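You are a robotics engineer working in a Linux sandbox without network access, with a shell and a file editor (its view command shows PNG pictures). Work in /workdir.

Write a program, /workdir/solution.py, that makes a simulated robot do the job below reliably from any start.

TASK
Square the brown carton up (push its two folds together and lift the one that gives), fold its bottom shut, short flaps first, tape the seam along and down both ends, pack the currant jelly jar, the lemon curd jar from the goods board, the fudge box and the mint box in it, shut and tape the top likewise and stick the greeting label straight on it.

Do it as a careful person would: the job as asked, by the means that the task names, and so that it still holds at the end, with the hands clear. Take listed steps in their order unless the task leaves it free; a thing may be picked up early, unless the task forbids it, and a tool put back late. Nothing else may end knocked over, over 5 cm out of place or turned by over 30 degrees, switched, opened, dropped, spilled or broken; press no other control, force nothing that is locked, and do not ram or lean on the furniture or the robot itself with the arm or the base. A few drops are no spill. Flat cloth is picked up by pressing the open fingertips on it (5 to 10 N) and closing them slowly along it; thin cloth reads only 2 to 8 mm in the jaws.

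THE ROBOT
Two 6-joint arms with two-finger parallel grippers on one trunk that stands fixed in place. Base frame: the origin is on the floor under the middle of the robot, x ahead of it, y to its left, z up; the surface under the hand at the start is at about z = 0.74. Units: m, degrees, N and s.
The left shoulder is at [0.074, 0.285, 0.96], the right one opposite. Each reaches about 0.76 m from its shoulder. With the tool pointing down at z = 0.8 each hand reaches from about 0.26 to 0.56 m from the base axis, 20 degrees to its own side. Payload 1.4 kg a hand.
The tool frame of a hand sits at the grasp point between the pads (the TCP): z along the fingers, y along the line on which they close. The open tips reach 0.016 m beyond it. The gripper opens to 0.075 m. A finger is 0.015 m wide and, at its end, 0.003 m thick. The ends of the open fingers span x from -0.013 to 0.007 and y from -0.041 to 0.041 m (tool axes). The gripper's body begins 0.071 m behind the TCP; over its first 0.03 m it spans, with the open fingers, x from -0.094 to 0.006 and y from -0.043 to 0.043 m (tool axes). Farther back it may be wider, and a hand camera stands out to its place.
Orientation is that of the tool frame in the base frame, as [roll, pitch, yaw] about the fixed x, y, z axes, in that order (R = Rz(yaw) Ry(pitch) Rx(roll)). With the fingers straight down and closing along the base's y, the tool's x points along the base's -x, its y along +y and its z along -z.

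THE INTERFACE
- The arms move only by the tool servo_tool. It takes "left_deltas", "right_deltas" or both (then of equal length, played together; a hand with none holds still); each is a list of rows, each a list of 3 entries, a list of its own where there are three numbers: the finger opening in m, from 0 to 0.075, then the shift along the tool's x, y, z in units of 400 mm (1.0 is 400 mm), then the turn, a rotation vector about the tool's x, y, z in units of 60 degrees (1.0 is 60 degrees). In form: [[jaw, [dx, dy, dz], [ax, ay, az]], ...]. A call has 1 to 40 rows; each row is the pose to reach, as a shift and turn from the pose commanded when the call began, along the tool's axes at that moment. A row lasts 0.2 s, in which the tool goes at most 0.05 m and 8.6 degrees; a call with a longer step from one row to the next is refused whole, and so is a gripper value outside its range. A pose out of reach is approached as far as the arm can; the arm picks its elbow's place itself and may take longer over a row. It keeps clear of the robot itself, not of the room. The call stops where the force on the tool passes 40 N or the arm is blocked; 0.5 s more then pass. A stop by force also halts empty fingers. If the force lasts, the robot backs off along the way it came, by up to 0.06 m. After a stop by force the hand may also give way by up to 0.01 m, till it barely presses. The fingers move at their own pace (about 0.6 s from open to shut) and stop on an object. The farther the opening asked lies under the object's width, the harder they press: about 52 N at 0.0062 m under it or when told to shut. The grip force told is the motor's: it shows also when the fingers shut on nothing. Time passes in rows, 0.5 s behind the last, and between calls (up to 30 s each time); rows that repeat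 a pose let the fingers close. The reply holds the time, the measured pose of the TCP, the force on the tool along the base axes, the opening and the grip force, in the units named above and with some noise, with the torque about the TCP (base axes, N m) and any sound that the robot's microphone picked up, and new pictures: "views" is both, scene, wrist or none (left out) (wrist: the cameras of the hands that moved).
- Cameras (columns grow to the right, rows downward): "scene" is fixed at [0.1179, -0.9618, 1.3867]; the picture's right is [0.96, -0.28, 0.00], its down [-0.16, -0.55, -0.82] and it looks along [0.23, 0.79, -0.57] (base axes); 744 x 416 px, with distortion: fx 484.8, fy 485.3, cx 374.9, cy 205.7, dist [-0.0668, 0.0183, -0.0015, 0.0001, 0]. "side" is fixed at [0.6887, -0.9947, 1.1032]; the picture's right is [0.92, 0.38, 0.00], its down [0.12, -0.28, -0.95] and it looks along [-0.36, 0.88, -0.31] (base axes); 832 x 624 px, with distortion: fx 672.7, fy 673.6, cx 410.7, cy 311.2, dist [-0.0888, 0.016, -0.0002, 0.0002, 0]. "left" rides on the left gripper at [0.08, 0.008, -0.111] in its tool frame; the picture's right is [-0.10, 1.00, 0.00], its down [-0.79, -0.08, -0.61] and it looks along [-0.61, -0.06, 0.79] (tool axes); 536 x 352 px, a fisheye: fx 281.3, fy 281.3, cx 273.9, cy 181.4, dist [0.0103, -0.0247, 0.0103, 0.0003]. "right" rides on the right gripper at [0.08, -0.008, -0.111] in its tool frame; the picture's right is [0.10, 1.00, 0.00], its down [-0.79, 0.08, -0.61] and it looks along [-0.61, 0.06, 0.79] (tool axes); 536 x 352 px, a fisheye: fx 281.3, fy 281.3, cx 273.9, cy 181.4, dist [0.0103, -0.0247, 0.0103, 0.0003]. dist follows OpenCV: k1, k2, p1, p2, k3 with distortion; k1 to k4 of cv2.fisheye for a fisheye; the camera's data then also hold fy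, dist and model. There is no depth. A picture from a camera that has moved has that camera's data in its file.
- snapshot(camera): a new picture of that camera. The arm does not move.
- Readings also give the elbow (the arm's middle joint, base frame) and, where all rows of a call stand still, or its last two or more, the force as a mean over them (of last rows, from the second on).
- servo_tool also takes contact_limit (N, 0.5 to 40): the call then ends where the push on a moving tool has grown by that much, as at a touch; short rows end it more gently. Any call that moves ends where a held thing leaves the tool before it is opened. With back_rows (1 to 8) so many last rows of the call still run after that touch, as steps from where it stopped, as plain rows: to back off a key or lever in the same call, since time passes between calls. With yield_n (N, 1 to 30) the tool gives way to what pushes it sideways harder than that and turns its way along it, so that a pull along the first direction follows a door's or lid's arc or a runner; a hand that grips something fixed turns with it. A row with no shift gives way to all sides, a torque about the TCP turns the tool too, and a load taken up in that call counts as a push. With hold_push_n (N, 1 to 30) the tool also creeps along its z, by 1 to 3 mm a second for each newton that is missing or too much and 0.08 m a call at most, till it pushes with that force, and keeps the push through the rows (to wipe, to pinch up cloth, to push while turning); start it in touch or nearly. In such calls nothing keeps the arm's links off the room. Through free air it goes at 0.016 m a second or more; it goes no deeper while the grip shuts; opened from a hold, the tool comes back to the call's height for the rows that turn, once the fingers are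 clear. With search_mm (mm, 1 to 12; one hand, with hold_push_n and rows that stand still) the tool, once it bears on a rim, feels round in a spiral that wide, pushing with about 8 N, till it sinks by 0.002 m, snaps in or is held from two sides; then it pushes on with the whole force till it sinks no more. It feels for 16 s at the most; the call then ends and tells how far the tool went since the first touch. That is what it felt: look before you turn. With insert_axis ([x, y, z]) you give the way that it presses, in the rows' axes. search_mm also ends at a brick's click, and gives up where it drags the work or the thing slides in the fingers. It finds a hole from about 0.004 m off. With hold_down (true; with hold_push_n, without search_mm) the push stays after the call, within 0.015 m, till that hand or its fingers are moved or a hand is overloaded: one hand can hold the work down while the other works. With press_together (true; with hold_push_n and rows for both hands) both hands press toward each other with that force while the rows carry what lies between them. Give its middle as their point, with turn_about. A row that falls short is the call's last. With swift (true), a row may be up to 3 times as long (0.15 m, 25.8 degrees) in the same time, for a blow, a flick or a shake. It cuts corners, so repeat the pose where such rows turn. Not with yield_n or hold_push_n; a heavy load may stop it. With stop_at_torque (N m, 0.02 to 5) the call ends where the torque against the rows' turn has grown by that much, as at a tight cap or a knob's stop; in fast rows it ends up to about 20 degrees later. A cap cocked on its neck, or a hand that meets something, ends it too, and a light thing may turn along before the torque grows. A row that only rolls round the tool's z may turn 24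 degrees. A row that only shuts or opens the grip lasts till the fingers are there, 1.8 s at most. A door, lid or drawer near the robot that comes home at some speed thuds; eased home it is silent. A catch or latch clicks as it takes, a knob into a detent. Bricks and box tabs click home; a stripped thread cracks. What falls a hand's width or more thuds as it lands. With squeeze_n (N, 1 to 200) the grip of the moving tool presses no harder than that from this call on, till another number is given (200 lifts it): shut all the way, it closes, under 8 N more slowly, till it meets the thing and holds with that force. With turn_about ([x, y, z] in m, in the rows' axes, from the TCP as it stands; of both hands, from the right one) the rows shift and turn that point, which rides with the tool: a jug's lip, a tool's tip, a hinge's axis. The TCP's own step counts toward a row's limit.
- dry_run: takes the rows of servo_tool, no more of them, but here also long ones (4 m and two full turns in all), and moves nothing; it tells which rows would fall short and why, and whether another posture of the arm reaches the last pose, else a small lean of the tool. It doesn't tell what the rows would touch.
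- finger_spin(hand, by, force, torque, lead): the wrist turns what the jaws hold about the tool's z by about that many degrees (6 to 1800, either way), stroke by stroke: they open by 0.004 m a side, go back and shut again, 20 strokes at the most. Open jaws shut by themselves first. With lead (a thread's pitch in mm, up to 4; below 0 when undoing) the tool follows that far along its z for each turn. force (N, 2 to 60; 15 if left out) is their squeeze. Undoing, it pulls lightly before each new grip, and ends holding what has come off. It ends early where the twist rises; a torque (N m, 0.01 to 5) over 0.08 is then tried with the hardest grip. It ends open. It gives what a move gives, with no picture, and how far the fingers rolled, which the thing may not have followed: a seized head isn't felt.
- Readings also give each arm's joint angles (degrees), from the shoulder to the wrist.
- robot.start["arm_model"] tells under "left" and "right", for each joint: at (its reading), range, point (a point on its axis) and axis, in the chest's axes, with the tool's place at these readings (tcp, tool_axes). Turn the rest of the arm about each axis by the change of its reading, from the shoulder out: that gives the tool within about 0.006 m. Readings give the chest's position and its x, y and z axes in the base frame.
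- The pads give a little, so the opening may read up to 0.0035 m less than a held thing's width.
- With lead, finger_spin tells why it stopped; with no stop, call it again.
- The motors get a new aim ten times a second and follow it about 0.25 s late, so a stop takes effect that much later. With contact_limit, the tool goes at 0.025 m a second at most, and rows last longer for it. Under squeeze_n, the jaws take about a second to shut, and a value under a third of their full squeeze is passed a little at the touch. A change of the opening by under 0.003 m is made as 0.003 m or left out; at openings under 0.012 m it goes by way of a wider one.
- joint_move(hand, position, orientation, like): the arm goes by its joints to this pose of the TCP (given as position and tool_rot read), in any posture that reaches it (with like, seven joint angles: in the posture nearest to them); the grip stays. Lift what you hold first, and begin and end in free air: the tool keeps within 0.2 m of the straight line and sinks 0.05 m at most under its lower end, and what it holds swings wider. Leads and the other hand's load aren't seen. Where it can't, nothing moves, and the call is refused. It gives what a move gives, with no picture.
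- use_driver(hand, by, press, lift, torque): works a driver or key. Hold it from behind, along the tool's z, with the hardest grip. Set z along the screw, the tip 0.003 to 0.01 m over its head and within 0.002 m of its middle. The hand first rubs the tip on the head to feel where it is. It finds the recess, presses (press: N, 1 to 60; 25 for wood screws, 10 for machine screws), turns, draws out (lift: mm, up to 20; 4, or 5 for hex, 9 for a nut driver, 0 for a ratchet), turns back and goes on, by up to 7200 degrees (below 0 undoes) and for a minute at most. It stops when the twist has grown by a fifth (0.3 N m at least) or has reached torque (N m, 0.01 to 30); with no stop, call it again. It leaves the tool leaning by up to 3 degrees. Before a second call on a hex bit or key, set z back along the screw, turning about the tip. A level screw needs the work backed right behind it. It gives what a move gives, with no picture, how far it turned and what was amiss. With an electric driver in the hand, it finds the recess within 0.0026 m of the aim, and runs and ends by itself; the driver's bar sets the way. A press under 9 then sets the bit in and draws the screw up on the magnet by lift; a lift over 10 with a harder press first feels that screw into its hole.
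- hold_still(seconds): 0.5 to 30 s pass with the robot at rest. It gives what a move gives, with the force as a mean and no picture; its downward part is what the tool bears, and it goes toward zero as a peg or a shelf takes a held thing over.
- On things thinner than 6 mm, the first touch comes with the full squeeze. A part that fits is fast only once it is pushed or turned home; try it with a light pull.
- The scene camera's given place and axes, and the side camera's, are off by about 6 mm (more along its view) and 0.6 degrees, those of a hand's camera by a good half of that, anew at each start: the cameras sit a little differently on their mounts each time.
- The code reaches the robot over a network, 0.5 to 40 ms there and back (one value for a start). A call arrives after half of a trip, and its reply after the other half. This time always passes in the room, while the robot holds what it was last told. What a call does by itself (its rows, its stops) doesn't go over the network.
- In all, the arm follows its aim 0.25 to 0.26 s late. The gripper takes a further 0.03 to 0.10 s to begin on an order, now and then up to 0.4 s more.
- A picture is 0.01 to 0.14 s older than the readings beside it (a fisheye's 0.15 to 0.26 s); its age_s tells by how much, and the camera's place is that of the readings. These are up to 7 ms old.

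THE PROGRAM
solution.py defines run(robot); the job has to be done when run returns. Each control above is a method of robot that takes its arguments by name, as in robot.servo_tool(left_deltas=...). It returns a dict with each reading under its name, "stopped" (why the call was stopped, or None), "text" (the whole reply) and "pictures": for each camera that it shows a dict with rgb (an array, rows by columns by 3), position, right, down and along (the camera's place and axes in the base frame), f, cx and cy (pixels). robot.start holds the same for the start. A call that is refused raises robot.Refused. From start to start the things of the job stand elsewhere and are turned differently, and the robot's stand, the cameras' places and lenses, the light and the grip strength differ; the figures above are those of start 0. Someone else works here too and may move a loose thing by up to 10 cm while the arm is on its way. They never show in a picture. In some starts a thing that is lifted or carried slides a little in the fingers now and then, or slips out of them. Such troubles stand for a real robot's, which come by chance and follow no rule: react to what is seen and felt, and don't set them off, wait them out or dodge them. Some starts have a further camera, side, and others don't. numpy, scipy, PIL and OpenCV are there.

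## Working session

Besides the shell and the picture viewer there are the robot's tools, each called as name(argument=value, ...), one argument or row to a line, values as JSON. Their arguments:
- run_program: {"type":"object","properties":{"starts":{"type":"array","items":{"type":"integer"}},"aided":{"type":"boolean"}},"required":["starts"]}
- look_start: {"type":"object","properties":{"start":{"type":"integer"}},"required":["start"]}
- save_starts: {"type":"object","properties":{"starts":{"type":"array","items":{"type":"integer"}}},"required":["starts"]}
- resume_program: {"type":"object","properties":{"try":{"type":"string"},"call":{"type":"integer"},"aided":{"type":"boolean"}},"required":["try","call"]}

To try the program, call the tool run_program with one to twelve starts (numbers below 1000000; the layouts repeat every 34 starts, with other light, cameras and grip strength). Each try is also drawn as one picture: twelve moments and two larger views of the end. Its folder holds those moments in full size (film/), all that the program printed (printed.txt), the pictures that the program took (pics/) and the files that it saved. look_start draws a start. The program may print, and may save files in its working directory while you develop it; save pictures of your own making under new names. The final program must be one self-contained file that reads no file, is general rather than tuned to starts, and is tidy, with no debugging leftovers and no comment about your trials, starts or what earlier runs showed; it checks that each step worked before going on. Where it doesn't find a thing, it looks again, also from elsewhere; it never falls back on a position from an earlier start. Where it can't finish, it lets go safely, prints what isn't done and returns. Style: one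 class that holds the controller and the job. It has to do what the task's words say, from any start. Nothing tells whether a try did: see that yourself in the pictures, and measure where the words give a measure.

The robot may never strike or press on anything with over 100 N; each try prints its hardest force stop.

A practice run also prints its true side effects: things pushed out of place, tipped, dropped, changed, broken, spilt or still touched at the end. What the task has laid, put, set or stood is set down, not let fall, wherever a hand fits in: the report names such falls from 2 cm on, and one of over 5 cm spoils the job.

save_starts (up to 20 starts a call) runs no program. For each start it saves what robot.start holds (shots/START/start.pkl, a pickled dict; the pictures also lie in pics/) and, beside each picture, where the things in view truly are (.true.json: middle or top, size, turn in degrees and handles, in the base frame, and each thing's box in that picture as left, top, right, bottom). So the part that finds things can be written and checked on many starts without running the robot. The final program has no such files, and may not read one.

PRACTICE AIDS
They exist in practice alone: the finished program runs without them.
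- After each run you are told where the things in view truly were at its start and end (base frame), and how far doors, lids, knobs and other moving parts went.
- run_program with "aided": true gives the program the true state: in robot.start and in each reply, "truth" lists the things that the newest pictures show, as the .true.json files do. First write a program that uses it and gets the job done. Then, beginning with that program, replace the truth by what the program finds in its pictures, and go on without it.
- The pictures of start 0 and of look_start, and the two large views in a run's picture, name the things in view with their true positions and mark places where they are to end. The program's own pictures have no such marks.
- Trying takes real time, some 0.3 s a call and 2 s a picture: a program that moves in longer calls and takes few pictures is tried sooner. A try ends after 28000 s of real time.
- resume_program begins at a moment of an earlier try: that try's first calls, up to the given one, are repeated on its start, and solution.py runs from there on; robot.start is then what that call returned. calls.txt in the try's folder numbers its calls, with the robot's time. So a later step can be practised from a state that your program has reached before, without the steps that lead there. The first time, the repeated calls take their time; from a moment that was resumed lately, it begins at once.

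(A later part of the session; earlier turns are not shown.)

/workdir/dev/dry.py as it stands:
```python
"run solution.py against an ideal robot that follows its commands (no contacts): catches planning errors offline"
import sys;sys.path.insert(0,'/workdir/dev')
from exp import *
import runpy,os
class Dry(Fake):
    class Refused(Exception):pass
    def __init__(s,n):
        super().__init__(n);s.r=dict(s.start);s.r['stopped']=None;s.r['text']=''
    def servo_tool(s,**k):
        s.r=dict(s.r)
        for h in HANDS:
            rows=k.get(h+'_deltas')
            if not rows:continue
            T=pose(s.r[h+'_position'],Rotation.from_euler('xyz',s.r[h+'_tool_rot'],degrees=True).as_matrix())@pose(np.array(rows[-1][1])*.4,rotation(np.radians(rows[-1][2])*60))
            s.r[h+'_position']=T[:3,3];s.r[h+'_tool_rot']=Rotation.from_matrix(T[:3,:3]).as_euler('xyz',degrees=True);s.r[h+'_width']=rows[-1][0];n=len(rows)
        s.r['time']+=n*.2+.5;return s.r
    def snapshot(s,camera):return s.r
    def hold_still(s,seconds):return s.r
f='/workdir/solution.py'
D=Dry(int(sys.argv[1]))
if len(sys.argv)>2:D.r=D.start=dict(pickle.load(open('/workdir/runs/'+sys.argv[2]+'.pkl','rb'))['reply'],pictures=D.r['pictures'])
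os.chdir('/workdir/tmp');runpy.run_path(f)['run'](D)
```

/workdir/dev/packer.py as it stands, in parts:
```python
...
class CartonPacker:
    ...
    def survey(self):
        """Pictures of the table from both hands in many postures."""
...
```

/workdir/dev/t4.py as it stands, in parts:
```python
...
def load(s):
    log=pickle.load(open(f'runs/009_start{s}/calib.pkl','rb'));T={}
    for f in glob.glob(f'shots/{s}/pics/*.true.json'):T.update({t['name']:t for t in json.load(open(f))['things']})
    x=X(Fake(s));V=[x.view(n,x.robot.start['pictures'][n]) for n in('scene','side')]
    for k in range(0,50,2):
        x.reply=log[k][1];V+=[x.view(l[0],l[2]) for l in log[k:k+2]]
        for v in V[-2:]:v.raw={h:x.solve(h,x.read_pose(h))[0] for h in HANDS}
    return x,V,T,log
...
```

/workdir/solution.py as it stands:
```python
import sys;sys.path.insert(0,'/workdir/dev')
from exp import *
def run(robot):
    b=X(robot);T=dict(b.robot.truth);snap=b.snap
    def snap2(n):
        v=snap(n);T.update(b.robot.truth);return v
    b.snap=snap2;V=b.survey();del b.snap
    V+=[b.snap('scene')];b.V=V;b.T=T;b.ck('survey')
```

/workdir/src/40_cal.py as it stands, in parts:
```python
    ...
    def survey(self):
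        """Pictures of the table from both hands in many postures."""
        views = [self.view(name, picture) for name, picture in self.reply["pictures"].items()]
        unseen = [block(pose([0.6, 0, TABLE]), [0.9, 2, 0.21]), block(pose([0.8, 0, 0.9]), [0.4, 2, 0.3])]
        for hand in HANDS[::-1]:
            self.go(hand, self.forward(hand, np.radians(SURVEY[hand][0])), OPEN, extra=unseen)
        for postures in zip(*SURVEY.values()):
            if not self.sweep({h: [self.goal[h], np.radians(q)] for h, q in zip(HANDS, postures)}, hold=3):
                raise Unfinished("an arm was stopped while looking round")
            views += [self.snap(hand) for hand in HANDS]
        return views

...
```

```bash
cd /workdir; python3 - <<'E'
import pickle,sys,json
sys.path.insert(0,'dev')
d=pickle.load(open('runs/067_start1/survey.pkl','rb'))
T=d['T']
for k,v in (T.items() if isinstance(T,dict) else enumerate(T)):
    print(k,json.dumps(v)[:600])
E
```

```text
brown carton {"name": "brown carton", "centre": [0.463, -0.175, 0.742], "size": [0.21, 0.101, 0.004], "yaw": -98.0, "tilt": 0, "foot_top_z": [0.74, 0.743]}
currant jelly jar {"name": "currant jelly jar", "centre": [0.531, 0.016, 0.784], "size": [0.054, 0.054, 0.072], "yaw": -179.0, "tilt": 0, "foot_top_z": [0.748, 0.82]}
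brown carton inside {"name": "brown carton inside", "top": [0.418, -0.169, 0.818], "size": [0.198, 0.138], "yaw": -98.0}
lemon curd jar {"name": "lemon curd jar", "centre": [0.441, 0.014, 0.784], "size": [0.054, 0.054, 0.072], "yaw": -179.0, "tilt": 0, "foot_top_z": [0.748, 0.82]}
fudge box {"name": "fudge box", "centre": [0.529, 0.111, 0.769], "size": [0.05, 0.07, 0.042], "yaw": -179.0, "tilt": 0, "foot_top_z": [0.748, 0.79]}
mint box {"name": "mint box", "centre": [0.439, 0.109, 0.769], "size": [0.05, 0.07, 0.042], "yaw": -179.0, "tilt": 0, "foot_top_z": [0.748, 0.79]}
greeting label {"name": "greeting label", "centre": [0.646, 0.109, 0.815], "size": [0.076, 0.114, 0.0], "yaw": -83.0, "tilt": 0, "foot_top_z": [0.814, 0.816]}
brown carton front bottom flap {"name": "brown carton front bottom flap", "centre": [0.375, -0.163, 0.742], "handles": [[0.35, -0.126, 0.742]], "moves": "turns", "axis": [0.13, 0.99, 0.0], "pivot": [0.412, -0.168, 0.742], "now": 0.0, "shut_open": [90.0, 0.0]}
brown carton left bottom flap {"name": "brown carton left bottom flap", "centre": [0.383, -0.134, 0.748], "handles": [[0.35, -0.154, 0.749]], "moves": "turns", "axis": [-0.13, -0.99, 0.03], "pivot": [0.42, -0.139, 0.748], "now": 0.0, "shut_open": [90.0, 0.0]}
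brown carton back bottom flap {"name": "brown carton back bottom flap", "centre": [0.354, -0.312, 0.751], "handles": [[0.32, -0.342, 0.751]], "moves": "turns", "axis": [-0.13, -0.99, 0.0], "pivot": [0.392, -0.317, 0.751], "now": 0.0, "shut_open": [90.0, 0.0]}
brown carton left wall {"name": "brown carton left wall", "centre": [0.467, -0.145, 0.748], "moves": "turns", "axis": [-0.99, 0.13, 0.0], "pivot": [0.457, -0.22, 0.749], "now": 2.0, "shut_open": [90.0, 0.0]}
brown carton right bottom flap {"name": "brown carton right bottom flap", "centre": [0.354, -0.342, 0.744], "handles": [[0.328, -0.314, 0.743]], "moves": "turns", "axis": [0.13, 0.99, -0.03], "pivot": [0.392, -0.347, 0.744], "now": -0.0, "shut_open": [90.0, 0.0]}
brown carton back wall {"name": "brown carton back wall", "centre": [0.442, -0.324, 0.751], "moves": "turns", "axis": [-0.99, 0.13, 0.0], "pivot": [0.428, -0.428, 0.749], "now": 178.0, "shut_open": [90.0, 0.0]}
brown carton right wall {"name": "brown carton right wall", "centre": [0.438, -0.354, 0.744], "moves": "turns", "axis": [-0.99, 0.13, 0.0], "pivot": [0.448, -0.279, 0.743], "now": 2.0, "shut_open": [90.0, 0.0]}
brown carton left top flap {"name": "brown carton left top flap", "centre": [0.551, -0.157, 0.748], "handles": [[0.58, -0.161, 0.748]], "moves": "turns", "axis": [0.13, 0.99, -0.03], "pivot": [0.513, -0.152, 0.748], "now": 0.0, "shut_open": [90.0, 0.0]}
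brown carton front top flap {"name": "brown carton front top flap", "centre": [0.551, -0.187, 0.742], "handles": [[0.58, -0.191, 0.742]], "moves": "turns", "axis": [-0.13, -0.99, 0.0], "pivot": [0.513, -0.182, 0.742], "now": 0.0, "shut_open": [90.0, 0.0]}
brown carton right top flap {"name": "brown carton right top flap", "centre": [0.523, -0.365, 0.744], "handles": [[0.552, -0.369, 0.744]], "moves": "turns", "axis": [-0.13, -0.99, 0.03], "pivot": [0.485, -0.36, 0.744], "now": -0.0, "shut_open": [90.0, 0.0]}
brown carton back top flap {"name": "brown carton back top flap", "centre": [0.53, -0.336, 0.751], "handles": [[0.56, -0.34, 0.751]], "moves": "turns", "axis": [0.13, 0.99, 0.0], "pivot": [0.493, -0.331, 0.751], "now": 0.0, "shut_open": [90.0, 0.0]}
red tape gun {"name": "red tape gun", "centre": [0.528, -0.538, 0.769], "size": [0.307, 0.125, 0.058], "yaw": 21.0, "tilt": 0, "foot_top_z": [0.74, 0.798], "handles": [[0.447, -0.588, 0.769]]}
goods board {"name": "goods board", "centre": [0.485, 0.062, 0.744], "size": [0.18, 0.18, 0.008], "yaw": -179.0, "tilt": 0, "foot_top_z": [0.74, 0.748]}
label feeder {"name": "label feeder", "centre": [0.672, 0.112, 0.777], "size": [0.12, 0.118, 0.075], "yaw": -83.0, "tilt": 0, "foot_top_z": [0.74, 0.815]}
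```

```bash
cd /workdir; cat dev/e_square.py; for r in 028 036 044 048; do echo "#### $r"; cat runs/${r}_start3/solution.py; done
```

```text
import sys;sys.path.insert(0,'/workdir/dev')
from exp import *
def run(robot):
    b=X(robot);b.cheat(3)
    u,w,C=b.frame();M=np.array([u,w,UP]);W=lambda *p:C+np.array(p)@M
    b.obstacles['c']=block(pose(W(-.02,.005,.08),M.T),[.25,.25,.15])
    up=-.01
    RL=b.best('left',[W(up,-.128,.008)],lambda R:(R[:,:,2]@w>.5)&(abs(R[:,:,0]@w)<.1)&(R[:,2,2]<-.6),skip=14,enough=.012,other=False)
    del b.obstacles['c']
    sy=np.sign(RL[:,1]@w);pt=np.array([.006 if RL[2,0]<0 else -.005,sy*.003,TIP]);b.bearing['left']=pt
    L=lambda d,z:b.at(W(up,d,z),RL,pt);tip=lambda:((place(b.tool('left'),pt)-C)@M.T*1e3).round(1)
    b.go('right',tip_at(W(.27,-.11,.1),DOWN),0);b.go('left',L(-.145,.025),0);b.line(L(-.14,.009),speed=.03);b.settle('left',within=0,tries=1);print(tip())
    arc=lambda a:W(.105+.15*np.cos(np.radians(a)),-.11,.0015+.15*np.sin(np.radians(a)))
    RR=b.best('right',[arc(a) for a in(2,45,90,115)],lambda R:(R[:,:,2]@u<-.1)&(R[:,:,2]@u>-.45)&(abs(R[:,:,0]@u)<.1),skip=14,enough=.02)
    b.line(L(-.119,.009),speed=.02,hold=1);print(tip());b.state('left')
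    b.line(L(-.119,.005),speed=.02,push={'left':-3*UP});b.lean(left=-12*UP);print(tip());b.state('left')
    u,w,C=b.frame();M=np.array([u,w,UP])
    b.go('right',tip_at(arc(2)+.015*u+.02*UP,RR),0);b.line(right=tip_at(arc(2)+.012*u,RR),speed=.04);b.settle('right');b.rep()
    b.line(right=tip_at(arc(2),RR),speed=.02);b.lean(left=-12*UP+7*u,right=-7*u);b.rep();b.ck('touch')
    for a in(10,20,35,55,75,90):
        c,s=np.cos(np.radians(a)),np.sin(np.radians(a));f=-(7-4*a/90)*(c*u+s*UP)+(min(a/20,1)*3+c)*(c*UP-s*u)
        b.line([b.aimed('left')],[tip_at(arc(a),RR)],speed=.05,push={'right':f,'left':-12*UP-(f@u)*u},hold=1);b.rep(a);b.state('side');b.ck(f'a{a}')
#### 028
import sys;sys.path.insert(0,'/workdir/dev')
from exp import *
def run(robot):
    b=X(robot,'026_start3/sq')
    u,w,C=b.frame();M=np.array([u,w,UP]);W=lambda *p:C+np.array(p)@M;RR=b.aimed('right')[:3,:3]
    arc=lambda a,r=.15:W(.105+r*np.cos(np.radians(a)),-.11,-.002+r*np.sin(np.radians(a)))
    def to(A,T,r=.15):
        a=A[-1];c,s=np.cos(np.radians(a)),np.sin(np.radians(a));f=T*(c*UP-s*u)
        b.line([b.aimed('left')]*len(A),[tip_at(arc(a,r),RR) for a in A],speed=.08,push={'right':f,'left':-12*UP-(f@u)*u},hold=1);b.rep(a,['right'])
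    to([90,110,125,133],3);b.state('side');to([120,100,85,65],0);b.state('side')
    b.lean(left=0*UP);L=b.aimed('left');b.line(shifted(L,-.03*w+.015*UP),speed=.05);b.state('side')
    b.obstacles['c']=block(pose(W(.013,0,.077),M.T),[.245,.256,.154])
    b.go('left',tip_at([.3,.15,.97],DOWN));b.ck('p1')
    a=np.radians(79.5);d=np.cos(a)*u+np.sin(a)*UP;n=np.cross(w,d)
    th=np.radians(45);z=np.cos(th)*w-np.sin(th)*d
    T=pose(W(.105,-.113,.002)+.075*d,aim(z,-d))
    b.go('right',shifted(T,-.06*z),.03,ignore=['c']);b.settle('right');b.line(right=T,speed=.05);b.settle('right');b.rep();b.state('right')
    b.grip('right',0);b.rep();b.state('side');b.ck('g')
    del b.obstacles['c']
    B=pose(W(0,0,.002)+.075*d,np.stack([-n*np.sign(-n@u),-d,w],1));G=inverse(B)@T
    b.load['right']=b.cartonballs(B,T)
    b.line(right=shifted(T,.06*UP),speed=.05);b.rep();b.state('side')
    F=pose([.45,-.17,.74+.128],spin(2,180)@spin(0,180))@G
    b.go('right',shifted(F,.03*UP),speed=.15);b.rep();b.state('side')
    b.line(right=F,speed=.03);b.rep();b.state('side');b.load['right']=None
    b.grip('right',.03);b.line(right=shifted(F,-.05*F[:3,2]+.02*UP));b.state('side');b.ck('p3')
#### 036
import sys;sys.path.insert(0,'/workdir/dev')
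from exp import *
def run(robot):
    b=X(robot,'028_start3/p1');del b.obstacles['c'];B=b.box()
    F,L=b.sides(B,b.shear)['left']
    th=np.radians(49)
    T=F@tip_at([.012,0,-.126+.026],aim(np.cos(th)*UP+np.sin(th)*EX,-EX));G=inverse(B)@T
    rim=place(F,[0,0,-.123]);Y=pose(rim)@pose(matrix=spin(2,-25))@pose(-rim)
    T=Y@T;z=T[:3,2];print(np.degrees(b.solve('right',T)[0]).round(),b.solve('right',T)[1],b.clearance('right',b.solve('right',T)[0],jaw=.06))
    b.go('right',shifted(T,-.05*z),.06);b.settle('right');b.line(right=T,speed=.05);b.settle('right');b.rep('at',['right']);b.state('side')
    b.grip('right',0,squeeze_n=20);b.grip('right',0,squeeze_n=200);b.rep('gripped',['right']);b.state('side');b.box();b.ck('g')
    clear=lambda:[b.obstacles.pop(k) for k in list(b.obstacles) if k.startswith('c ')]
    clear();b.load['right']=b.cartonballs(Y@B,T)
    b.line(right=shifted(T,.04*UP),speed=.05);b.rep('up',['right']);b.state('side');b.box();clear()
    E=pose([.45,-.17,.74+.128],spin(2,165)@spin(0,180))@G
    b.go('right',shifted(E,.02*UP),speed=.15);b.rep('over',['right']);b.state('side');b.box();clear();b.ck('over')
    b.line(right=E,speed=.03);b.load['right']=None;b.state('side');b.grip('right',.04);b.line(right=shifted(E,-.05*E[:3,2]));b.state('side');b.box();b.ck('p3')
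#### 044
import sys;sys.path.insert(0,'/workdir/dev')
from exp import *
def run(robot):
    b=X(robot,'036_start3/over');h='right';G=inverse(b.box())@b.tool(h);b.clear()
    E=lambda fy:pose([.42,-.19,.74+.127],spin(2,fy)@spin(0,180))@G
    print([(fy,b.solve(h,shifted(E(fy),.015*UP))[1].round()) for fy in range(90,180,10)])
    fy=min(f for f in range(110,180,5) if b.solve(h,shifted(E(f),.015*UP))[1]>4)
    b.line(right=[shifted(E(f),.015*UP) for f in np.linspace(159,fy,4)[1:]],speed=.08);b.line(right=E(fy),speed=.03);b.load[h]=None;b.grip(h,.04);b.line(right=shifted(E(fy),-.04*E(fy)[:3,2]));b.state('side');b.box()
    if b.B[1,0]<.5:b.B=E(fy)@inverse(G);b.plates(b.B,b.shear,b.ang);b.box=lambda:0
    b.ck('p3')
    for n in('left','right'):
        p=b.creaseplan('bottom',n,['right']);b.bend(p,[55]);b.rollover(p);b.ck(n)
    v,h,G=b.gripplan('bottom','front',(0,25,50),['right'])
    b.bend(SimpleNamespace(hand=h,G=G,F=lambda a:b.flapframe('bottom','front',a)),[10,20,30,50]);b.ck('long1')
#### 048
import sys;sys.path.insert(0,'/workdir/dev')
from exp import *
def run(robot):
    b=X(robot,'044_start3/right');h='left';B=b.B;far=B[:3,1];c=place(B,[0,0,-.049])
    H=tip_at(c-.02*far-.007*UP,attitude(heading(far),20))
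    b.go('right',shifted(H,.025*UP),OPEN);b.settle('right');b.line(right=H,speed=.04,push={'right':-2*UP});b.rep('hold');b.state('side')
    for n in('front','back'):
        p=b.sideplan('bottom',n,(0,25,50),[h],other=True);b.bend(p,[20,45],press=4)
        if n=='front':
            b.line(right=shifted(H,-.1*H[:3,2]+.01*UP),push={'right':0*UP});b.state('side');b.line(right=pose([.27,-.42,.97],attitude(-25,20)),speed=.2)
        b.line(left=[p.F(a)@p.G for a in(55,65,78)],speed=.05,turn_speed=25);b.rep();b.state('side')
        b.robot.hold_still(seconds=15)
        b.line(left=[p.F(a)@p.G for a in(65,50)],speed=.05,push={h:0*UP});b.grip(h,.02);T=p.F(50)@p.G;b.line(left=shifted(T,-.05*T[:3,2]));b.state('side');b.box();b.ck(n)
```

```bash
cd /workdir; for r in 049 050 051 052 053 064 065 066; do echo "#### $r"; cat runs/${r}_start3/solution.py; done
```

```text
#### 049
import sys;sys.path.insert(0,'/workdir/dev')
from exp import *
def run(robot):
    b=X(robot,'048_start3/back');B=b.B;m=B[:3,0];c=place(B,[0,0,-.0528])
    G=pose([.582,-.517,.769],spin(2,-5))
    b.pickgun(G,pose([-.085,-.02,0],attitude(0,35)));G=pose([.45,-.48,.769],spin(2,55));b.putgun(G);b.state('side')
    if 'red tape gun' in b.robot.truth and abs(b.robot.truth['red tape gun']['yaw']-55)<15:G=b.gunframe();G[2,3]=.769
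    b.pickgun(G,pose([-.088,-.023,0],attitude(0,12,180)));b.state('side');b.ck('gun')
    R=attitude(heading(-m),45);H=tip_at(c+.04*m,R);print(b.solve('left',H)[1])
    b.go('left',shifted(H,.08*UP),OPEN);b.settle('left');b.line(left=shifted(H,.012*UP),speed=.04,push={'left':-9*UP});b.state('side')
    b.jaw['left']=.04;b.line(left=shifted(H,.002*UP),speed=.02,hold=3,push={'left':-14*UP});b.rep('held',['left']);b.state('side');b.box();b.ck('held')
#### 050
import sys;sys.path.insert(0,'/workdir/dev')
from exp import *
def run(robot):
    b=X(robot,'049_start3/gun');B=b.B;m=B[:3,0];c=place(B,[0,0,-.0528]);r=.013
    R=attitude(heading(-m),40);H=tip_at(c+.05*m,R);print(b.solve('left',H)[1])
    b.go('left',shifted(H,.08*UP),OPEN);b.settle('left');b.line(left=shifted(H,.02*UP),speed=.04,push={'left':-5*UP})
    b.jaw['left']=.026;b.line(left=shifted(H,.002*UP),speed=.02,hold=3,push={'left':-9*UP});b.rep('held',['left']);b.state('side');b.box()
    B=b.B;m=B[:3,0];c=place(B,[0,0,-.0528]);e=c-.108*m
    P=lambda p,phi=-15:b.roller(p,-UP,m,phi);b.bearing['right']=place(b.inhand,[.11,-.059,0])
    b.go('right',P(e-(r+.02)*m-.04*UP));b.settle('right');b.rr('near');b.state('side');b.ck('near')
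    b.line(right=P(e-r*m-.04*UP),speed=.02,hold=2,push={'right':[0*m,4*m]});b.rr('wall');b.state('side')
    b.line(right=P(e-r*m),speed=.02,push={'right':4*m+UP});b.rr('up');b.state('side')
    b.line(right=[P(e+r*(-np.cos(a)*m+np.sin(a)*UP)) for a in np.radians([30,60,90])],speed=.02,push={'right':[3*m-3*UP,2*m-5*UP]});b.rr('corner');b.state('side')
    b.line(right=P(e+r*UP+.07*m),speed=.03,push={'right':2*m-6*UP});b.rr('top');b.state('side');b.snap('right');b.snap('scene');b.ck('top')
#### 051
import sys;sys.path.insert(0,'/workdir/dev')
from exp import *
def run(robot):
    b=X(robot,'050_start3/near');B=b.B;m=B[:3,0];c=place(B,[0,0,-.0528]);r=.013;e=c-.108*m
    P=lambda p,phi=-15:b.roller(p,-UP,m,phi)
    b.line(right=P(e-(r+.015)*m-.058*UP),speed=.03)
    for F in(0,1,2,3,4):b.line(right=P(e-r*m-.058*UP),speed=.02,hold=2,push={'right':F*m});b.rl(F)
    b.state('side')
    for d in(50,42,34,26,18,10,4):b.line(right=P(e-r*m-d*.001*UP),speed=.02,hold=1,push={'right':4*m+UP});b.rl(d)
    b.state('side');b.ck('edge')
    b.line(right=P(e-r*m),speed=.02,hold=2,push={'right':0*m});b.rl('relax')
    b.line(right=[P(e+r*(-np.cos(a)*m+np.sin(a)*UP)) for a in np.radians([30,60,90])],speed=.02,hold=1);b.rl('corner')
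    for F in(1,2,3,4):b.line(right=P(e+r*UP+.005*m),speed=.02,hold=2,push={'right':-F*UP});b.rl(F)
    for d in range(12,75,8):b.line(right=P(e+r*UP+d*.001*m),speed=.02,hold=1,push={'right':1.2*m-4*UP});b.rl(d)
    b.state('side');b.ck('top')
#### 052
import sys;sys.path.insert(0,'/workdir/dev')
from exp import *
def run(robot):
    b=X(robot,'051_start3/top');B=b.B;m=B[:3,0];c=place(B,[0,0,-.0528]);r=.013
    P=lambda x,h=0,phi=-15:b.roller(c+x*m+(r+h)*UP,-UP,m,phi)
    H=b.aimed('left');b.line(left=shifted(H,.01*UP),speed=.02,push={'left':0*UP});b.line(left=shifted(H,.05*UP+.06*m));b.state('side')
    b.line(left=pose([.33,.36,.95],attitude(10,20)),speed=.2)
    b.line(right=P(-.035,.012),speed=.02,push={'right':0*UP});b.state('side');b.ck('free')
    for x,dwell in((-.013,3),(.013,0)):
        b.line(right=P(x,.008),speed=.03,push={'right':0*UP});b.settle('right',within=0);b.rl('over')
        for F in(0,1,2,3,4,5,6,7):
            b.line(right=P(x),speed=.01,hold=1+5*dwell,push={'right':-F*UP});b.rl(F)
            if 'rip' in b.reply['text'].replace('grip',''):break
    for x in np.arange(.018,.1,.005):b.line(right=P(x,0,-15-35*x/.1),speed=.02,push={'right':1.5*m-7*UP});b.rl(round(x*1e3))
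    b.state('side');b.ck('end')
#### 053
import sys;sys.path.insert(0,'/workdir/dev')
from exp import *
def run(robot):
    b=X(robot,'052_start3/end');B=b.B;m=B[:3,0];c=place(B,[0,0,-.0528]);r=.013
    P=lambda x,h=0,phi=-50:b.roller(c+x*m+(r+h)*UP,-UP,m,phi)
    b.line(right=P(.115,.01),speed=.02,push={'right':0*UP});b.rl()
    for k in range(1,7):b.line(right=P(.115,.01+.012*k),speed=.03);b.rl()
    b.state('side');b.bearing['right']=TIP*UP
    b.putgun(pose([.42,-.55,.769],spin(2,45)));b.state('side');b.box();b.ck('taped')
#### 064
import sys;sys.path.insert(0,'/workdir/dev')
from exp import *
def stage(b,B,pivot,edge,carry,yaw=0):
    "quarter turn away from the robot; pivot and edge in (far, up) from the carton's middle"
    m=B[:3,0];far=np.cross(m,UP);c=B[:3,3]+pivot[0]*far+pivot[1]*UP
    d=np.array(edge)-pivot;top=TABLE+np.hypot(*d)+.012;end=TABLE+d[0]
    way=[c,np.r_[c[:2],top]+(carry-.05)*far*.5,np.r_[c[:2],top]+(carry-.05)*far,np.r_[c[:2],(top+end)/2]+carry*far,np.r_[c[:2],end-.002]+carry*far]
    keep=dict(b.obstacles);b.clear();R={}
    for h in HANDS:
        n=SIDE[h]*m;g=np.array(np.meshgrid(np.arange(-90,91,7.5),[1,-1],indexing='ij')).reshape(2,-1)
        t=np.cos(np.radians(g[0]))[:,None]*-UP+np.sin(np.radians(g[0]))[:,None]*far
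        Rs=aim(.67*n+.74*t,g[1][:,None]*np.cross(t,n));T=np.stack([tip_at(p-.11*n,Rs) for p in way],1)
        i,v=b.choose(h,T,0,enough=.012,jaw=0,skip=14,other=False,extra=[block(pose(c+.04*far,aim(UP,n)),[.216,.3,.26])]);R[h]=Rs[i];print(h,g[:,i],round(v,4),b.solve(h,T[i])[1].round())
    b.obstacles=keep
    T=lambda ps,gap=0:{h:[tip_at(p-SIDE[h]*(.11+gap)*m,R[h]) for p in ps] for h in HANDS}
    def hinge(t):
        b.snap('side');b.box();print(t,*[(place(inverse(b.B)@b.tool(h),[0,0,TIP])*1e3).round().tolist() for h in HANDS],'theta',np.degrees(np.arctan2(-b.B[:3,2]@far,-b.B[2,2])).round())
    for h in HANDS:b.go(h,T([c],.018)[h][0],0)
    b.settle(*HANDS);b.line(**T([c]),speed=.02);b.lean(left=-8*m,right=8*m);hinge('pinch')
    for k in range(1,5):b.line(**T(way[k:k+1]),speed=.04,push={h:8*SIDE[h]*m+.5*UP*(k<3) for h in HANDS});hinge(k)
    b.lean(left=0*m,right=0*m);b.line(**T(way[-1:],.018),speed=.04);hinge('free')
    turn=rotation(np.radians(90)*np.cross(UP,far));return pose(way[-1]+.002*UP+turn@(B[:3,3]-c),turn@B[:3,:3])
def run(robot):
    b=X(robot,'053_start3/taped')
    B=stage(b,b.B,np.array([-.045,.015]),[.0785,-.127],.08);print(B[:3,3]);b.ck('side');b.B=B;b.plates(B,0,b.ang)
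    B=stage(b,B,np.array([-.04,.022]),[.0528,-.0785],.04);print(B[:3,3]);b.ck('up')
#### 065
import sys;sys.path.insert(0,'/workdir/dev')
from exp import *
def lab(b,*cams):
    for cam in cams:
        b.snap(cam);print(cam,[{k:w for k,w in v.items() if k not in('box','name')} for k,v in b.robot.truth.items() if 'label' in k])
def run(robot):
    b=X(robot,'053_start3/taped')
    t=b.T['greeting label'];L=pose(t['centre'],spin(2,t['yaw']));y=L[:3,1]
    b.obstacles['feeder']=block(L@pose([0,.025,-.038]),[.12,.11,.076])
    R=attitude(heading(y)-30,62,-90);p=place(L,[0,-.057+.018,0]);z=unit(R[:,2]*[1,1,0])
    b.go('left',tip_at(p-.05*z+.03*UP,R),.03);b.settle('left');lab(b,'left')
    b.line(left=tip_at(p-.035*z+.012*UP,R));b.line(left=tip_at(p,R),speed=.03);b.settle('left');b.rep('at',['left']);lab(b,'left','side')
    b.grip('left',0);b.rep('grip',['left']);lab(b,'left','side');b.ck('grip')
    b.line(left=tip_at(p-.03*y+.01*UP,R),speed=.03);b.rep('pull',['left']);lab(b,'left','side')
    b.line(left=tip_at(p-.1*y+.06*UP,R),speed=.05);b.rep('out',['left']);lab(b,'left','side');b.ck('out')
#### 066
import sys;sys.path.insert(0,'/workdir/dev')
from exp import *
def lab(b,*cams):
    for cam in cams:
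        b.snap(cam)
    v=b.robot.truth.get('greeting label')
    if v:print(cam,(place(inverse(b.top),v['centre'])*1e3).round(),wrap(v['yaw']+90-heading(b.top[:3,0]),180).round(),v['tilt'],v['foot_top_z'])
def run(robot):
    b=X(robot,'065_start3/out')
    m=b.B[:3,0];b.top=pose(b.B[:3,3]+.0528*UP,spin(2,heading(-m)+10));m=-b.top[:3,0];P=lambda x,z,y=-.02:place(b.top,[x,y,z])
    R=attitude(heading(-m)-30,62,-90)
    arc=lambda a:tip_at(P(.057-.095*np.cos(np.radians(a)),.095*np.sin(np.radians(a))),R)
    print(b.solve('left',np.array([arc(a) for a in(50,25,6)]))[1],b.clearance('left',b.solve('left',arc(6))[0],skip=14))
    b.go('left',shifted(arc(45),.02*UP),speed=.15);b.settle('left');lab(b,'scene','side');b.ck('over')
    b.line(left=arc(45),speed=.03);lab(b,'side')
    b.line(left=[arc(a) for a in(35,25)],speed=.03);lab(b,'side')
    b.line(left=[arc(a) for a in(15,6)],speed=.03);b.rep('low',['left']);lab(b,'left','scene','side');b.ck('low')
    Q=attitude(35,35)
    b.go('right',tip_at(P(.035,.03),Q),0);b.settle('right');b.line(right=tip_at(P(.035,0),Q),speed=.02);b.lean(right=-5*UP);b.rep('press');lab(b,'right','scene','side');b.ck('press')
    b.jaw['left']=.014;b.line(left=shifted(arc(6),.007*UP),hold=3);b.rep('open');lab(b,'left','side')
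    b.line(left=shifted(arc(6),.012*UP-.03*R[:,2]),speed=.03);b.rep('out');lab(b,'left','side')
    b.line(left=shifted(arc(6),.03*UP-.07*R[:,2]),speed=.05);b.rep('out');lab(b,'left','scene','side');b.ck('free')
```

View /workdir/start0/pics/000_scene.png

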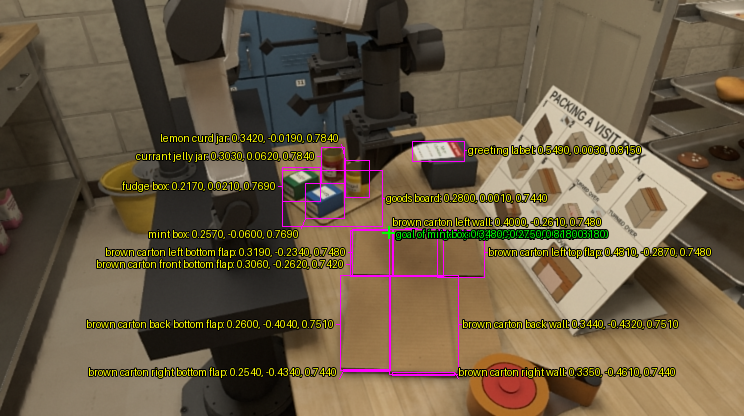

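```bash
cd /workdir; sed -i 's/np.radians(SURVEY\[hand\]\[0\])), OPEN, extra=unseen)/np.radians(SURVEY[hand][0])), 0, extra=unseen)/' src/40_cal.py; grep -n "extra=unseen" src/40_cal.py; python3 dev/dry.py 5 | tail -3
```

```text
8:            self.go(hand, self.forward(hand, np.radians(SURVEY[hand][0])), 0, extra=unseen)
CK survey call 30 t 34.1
```

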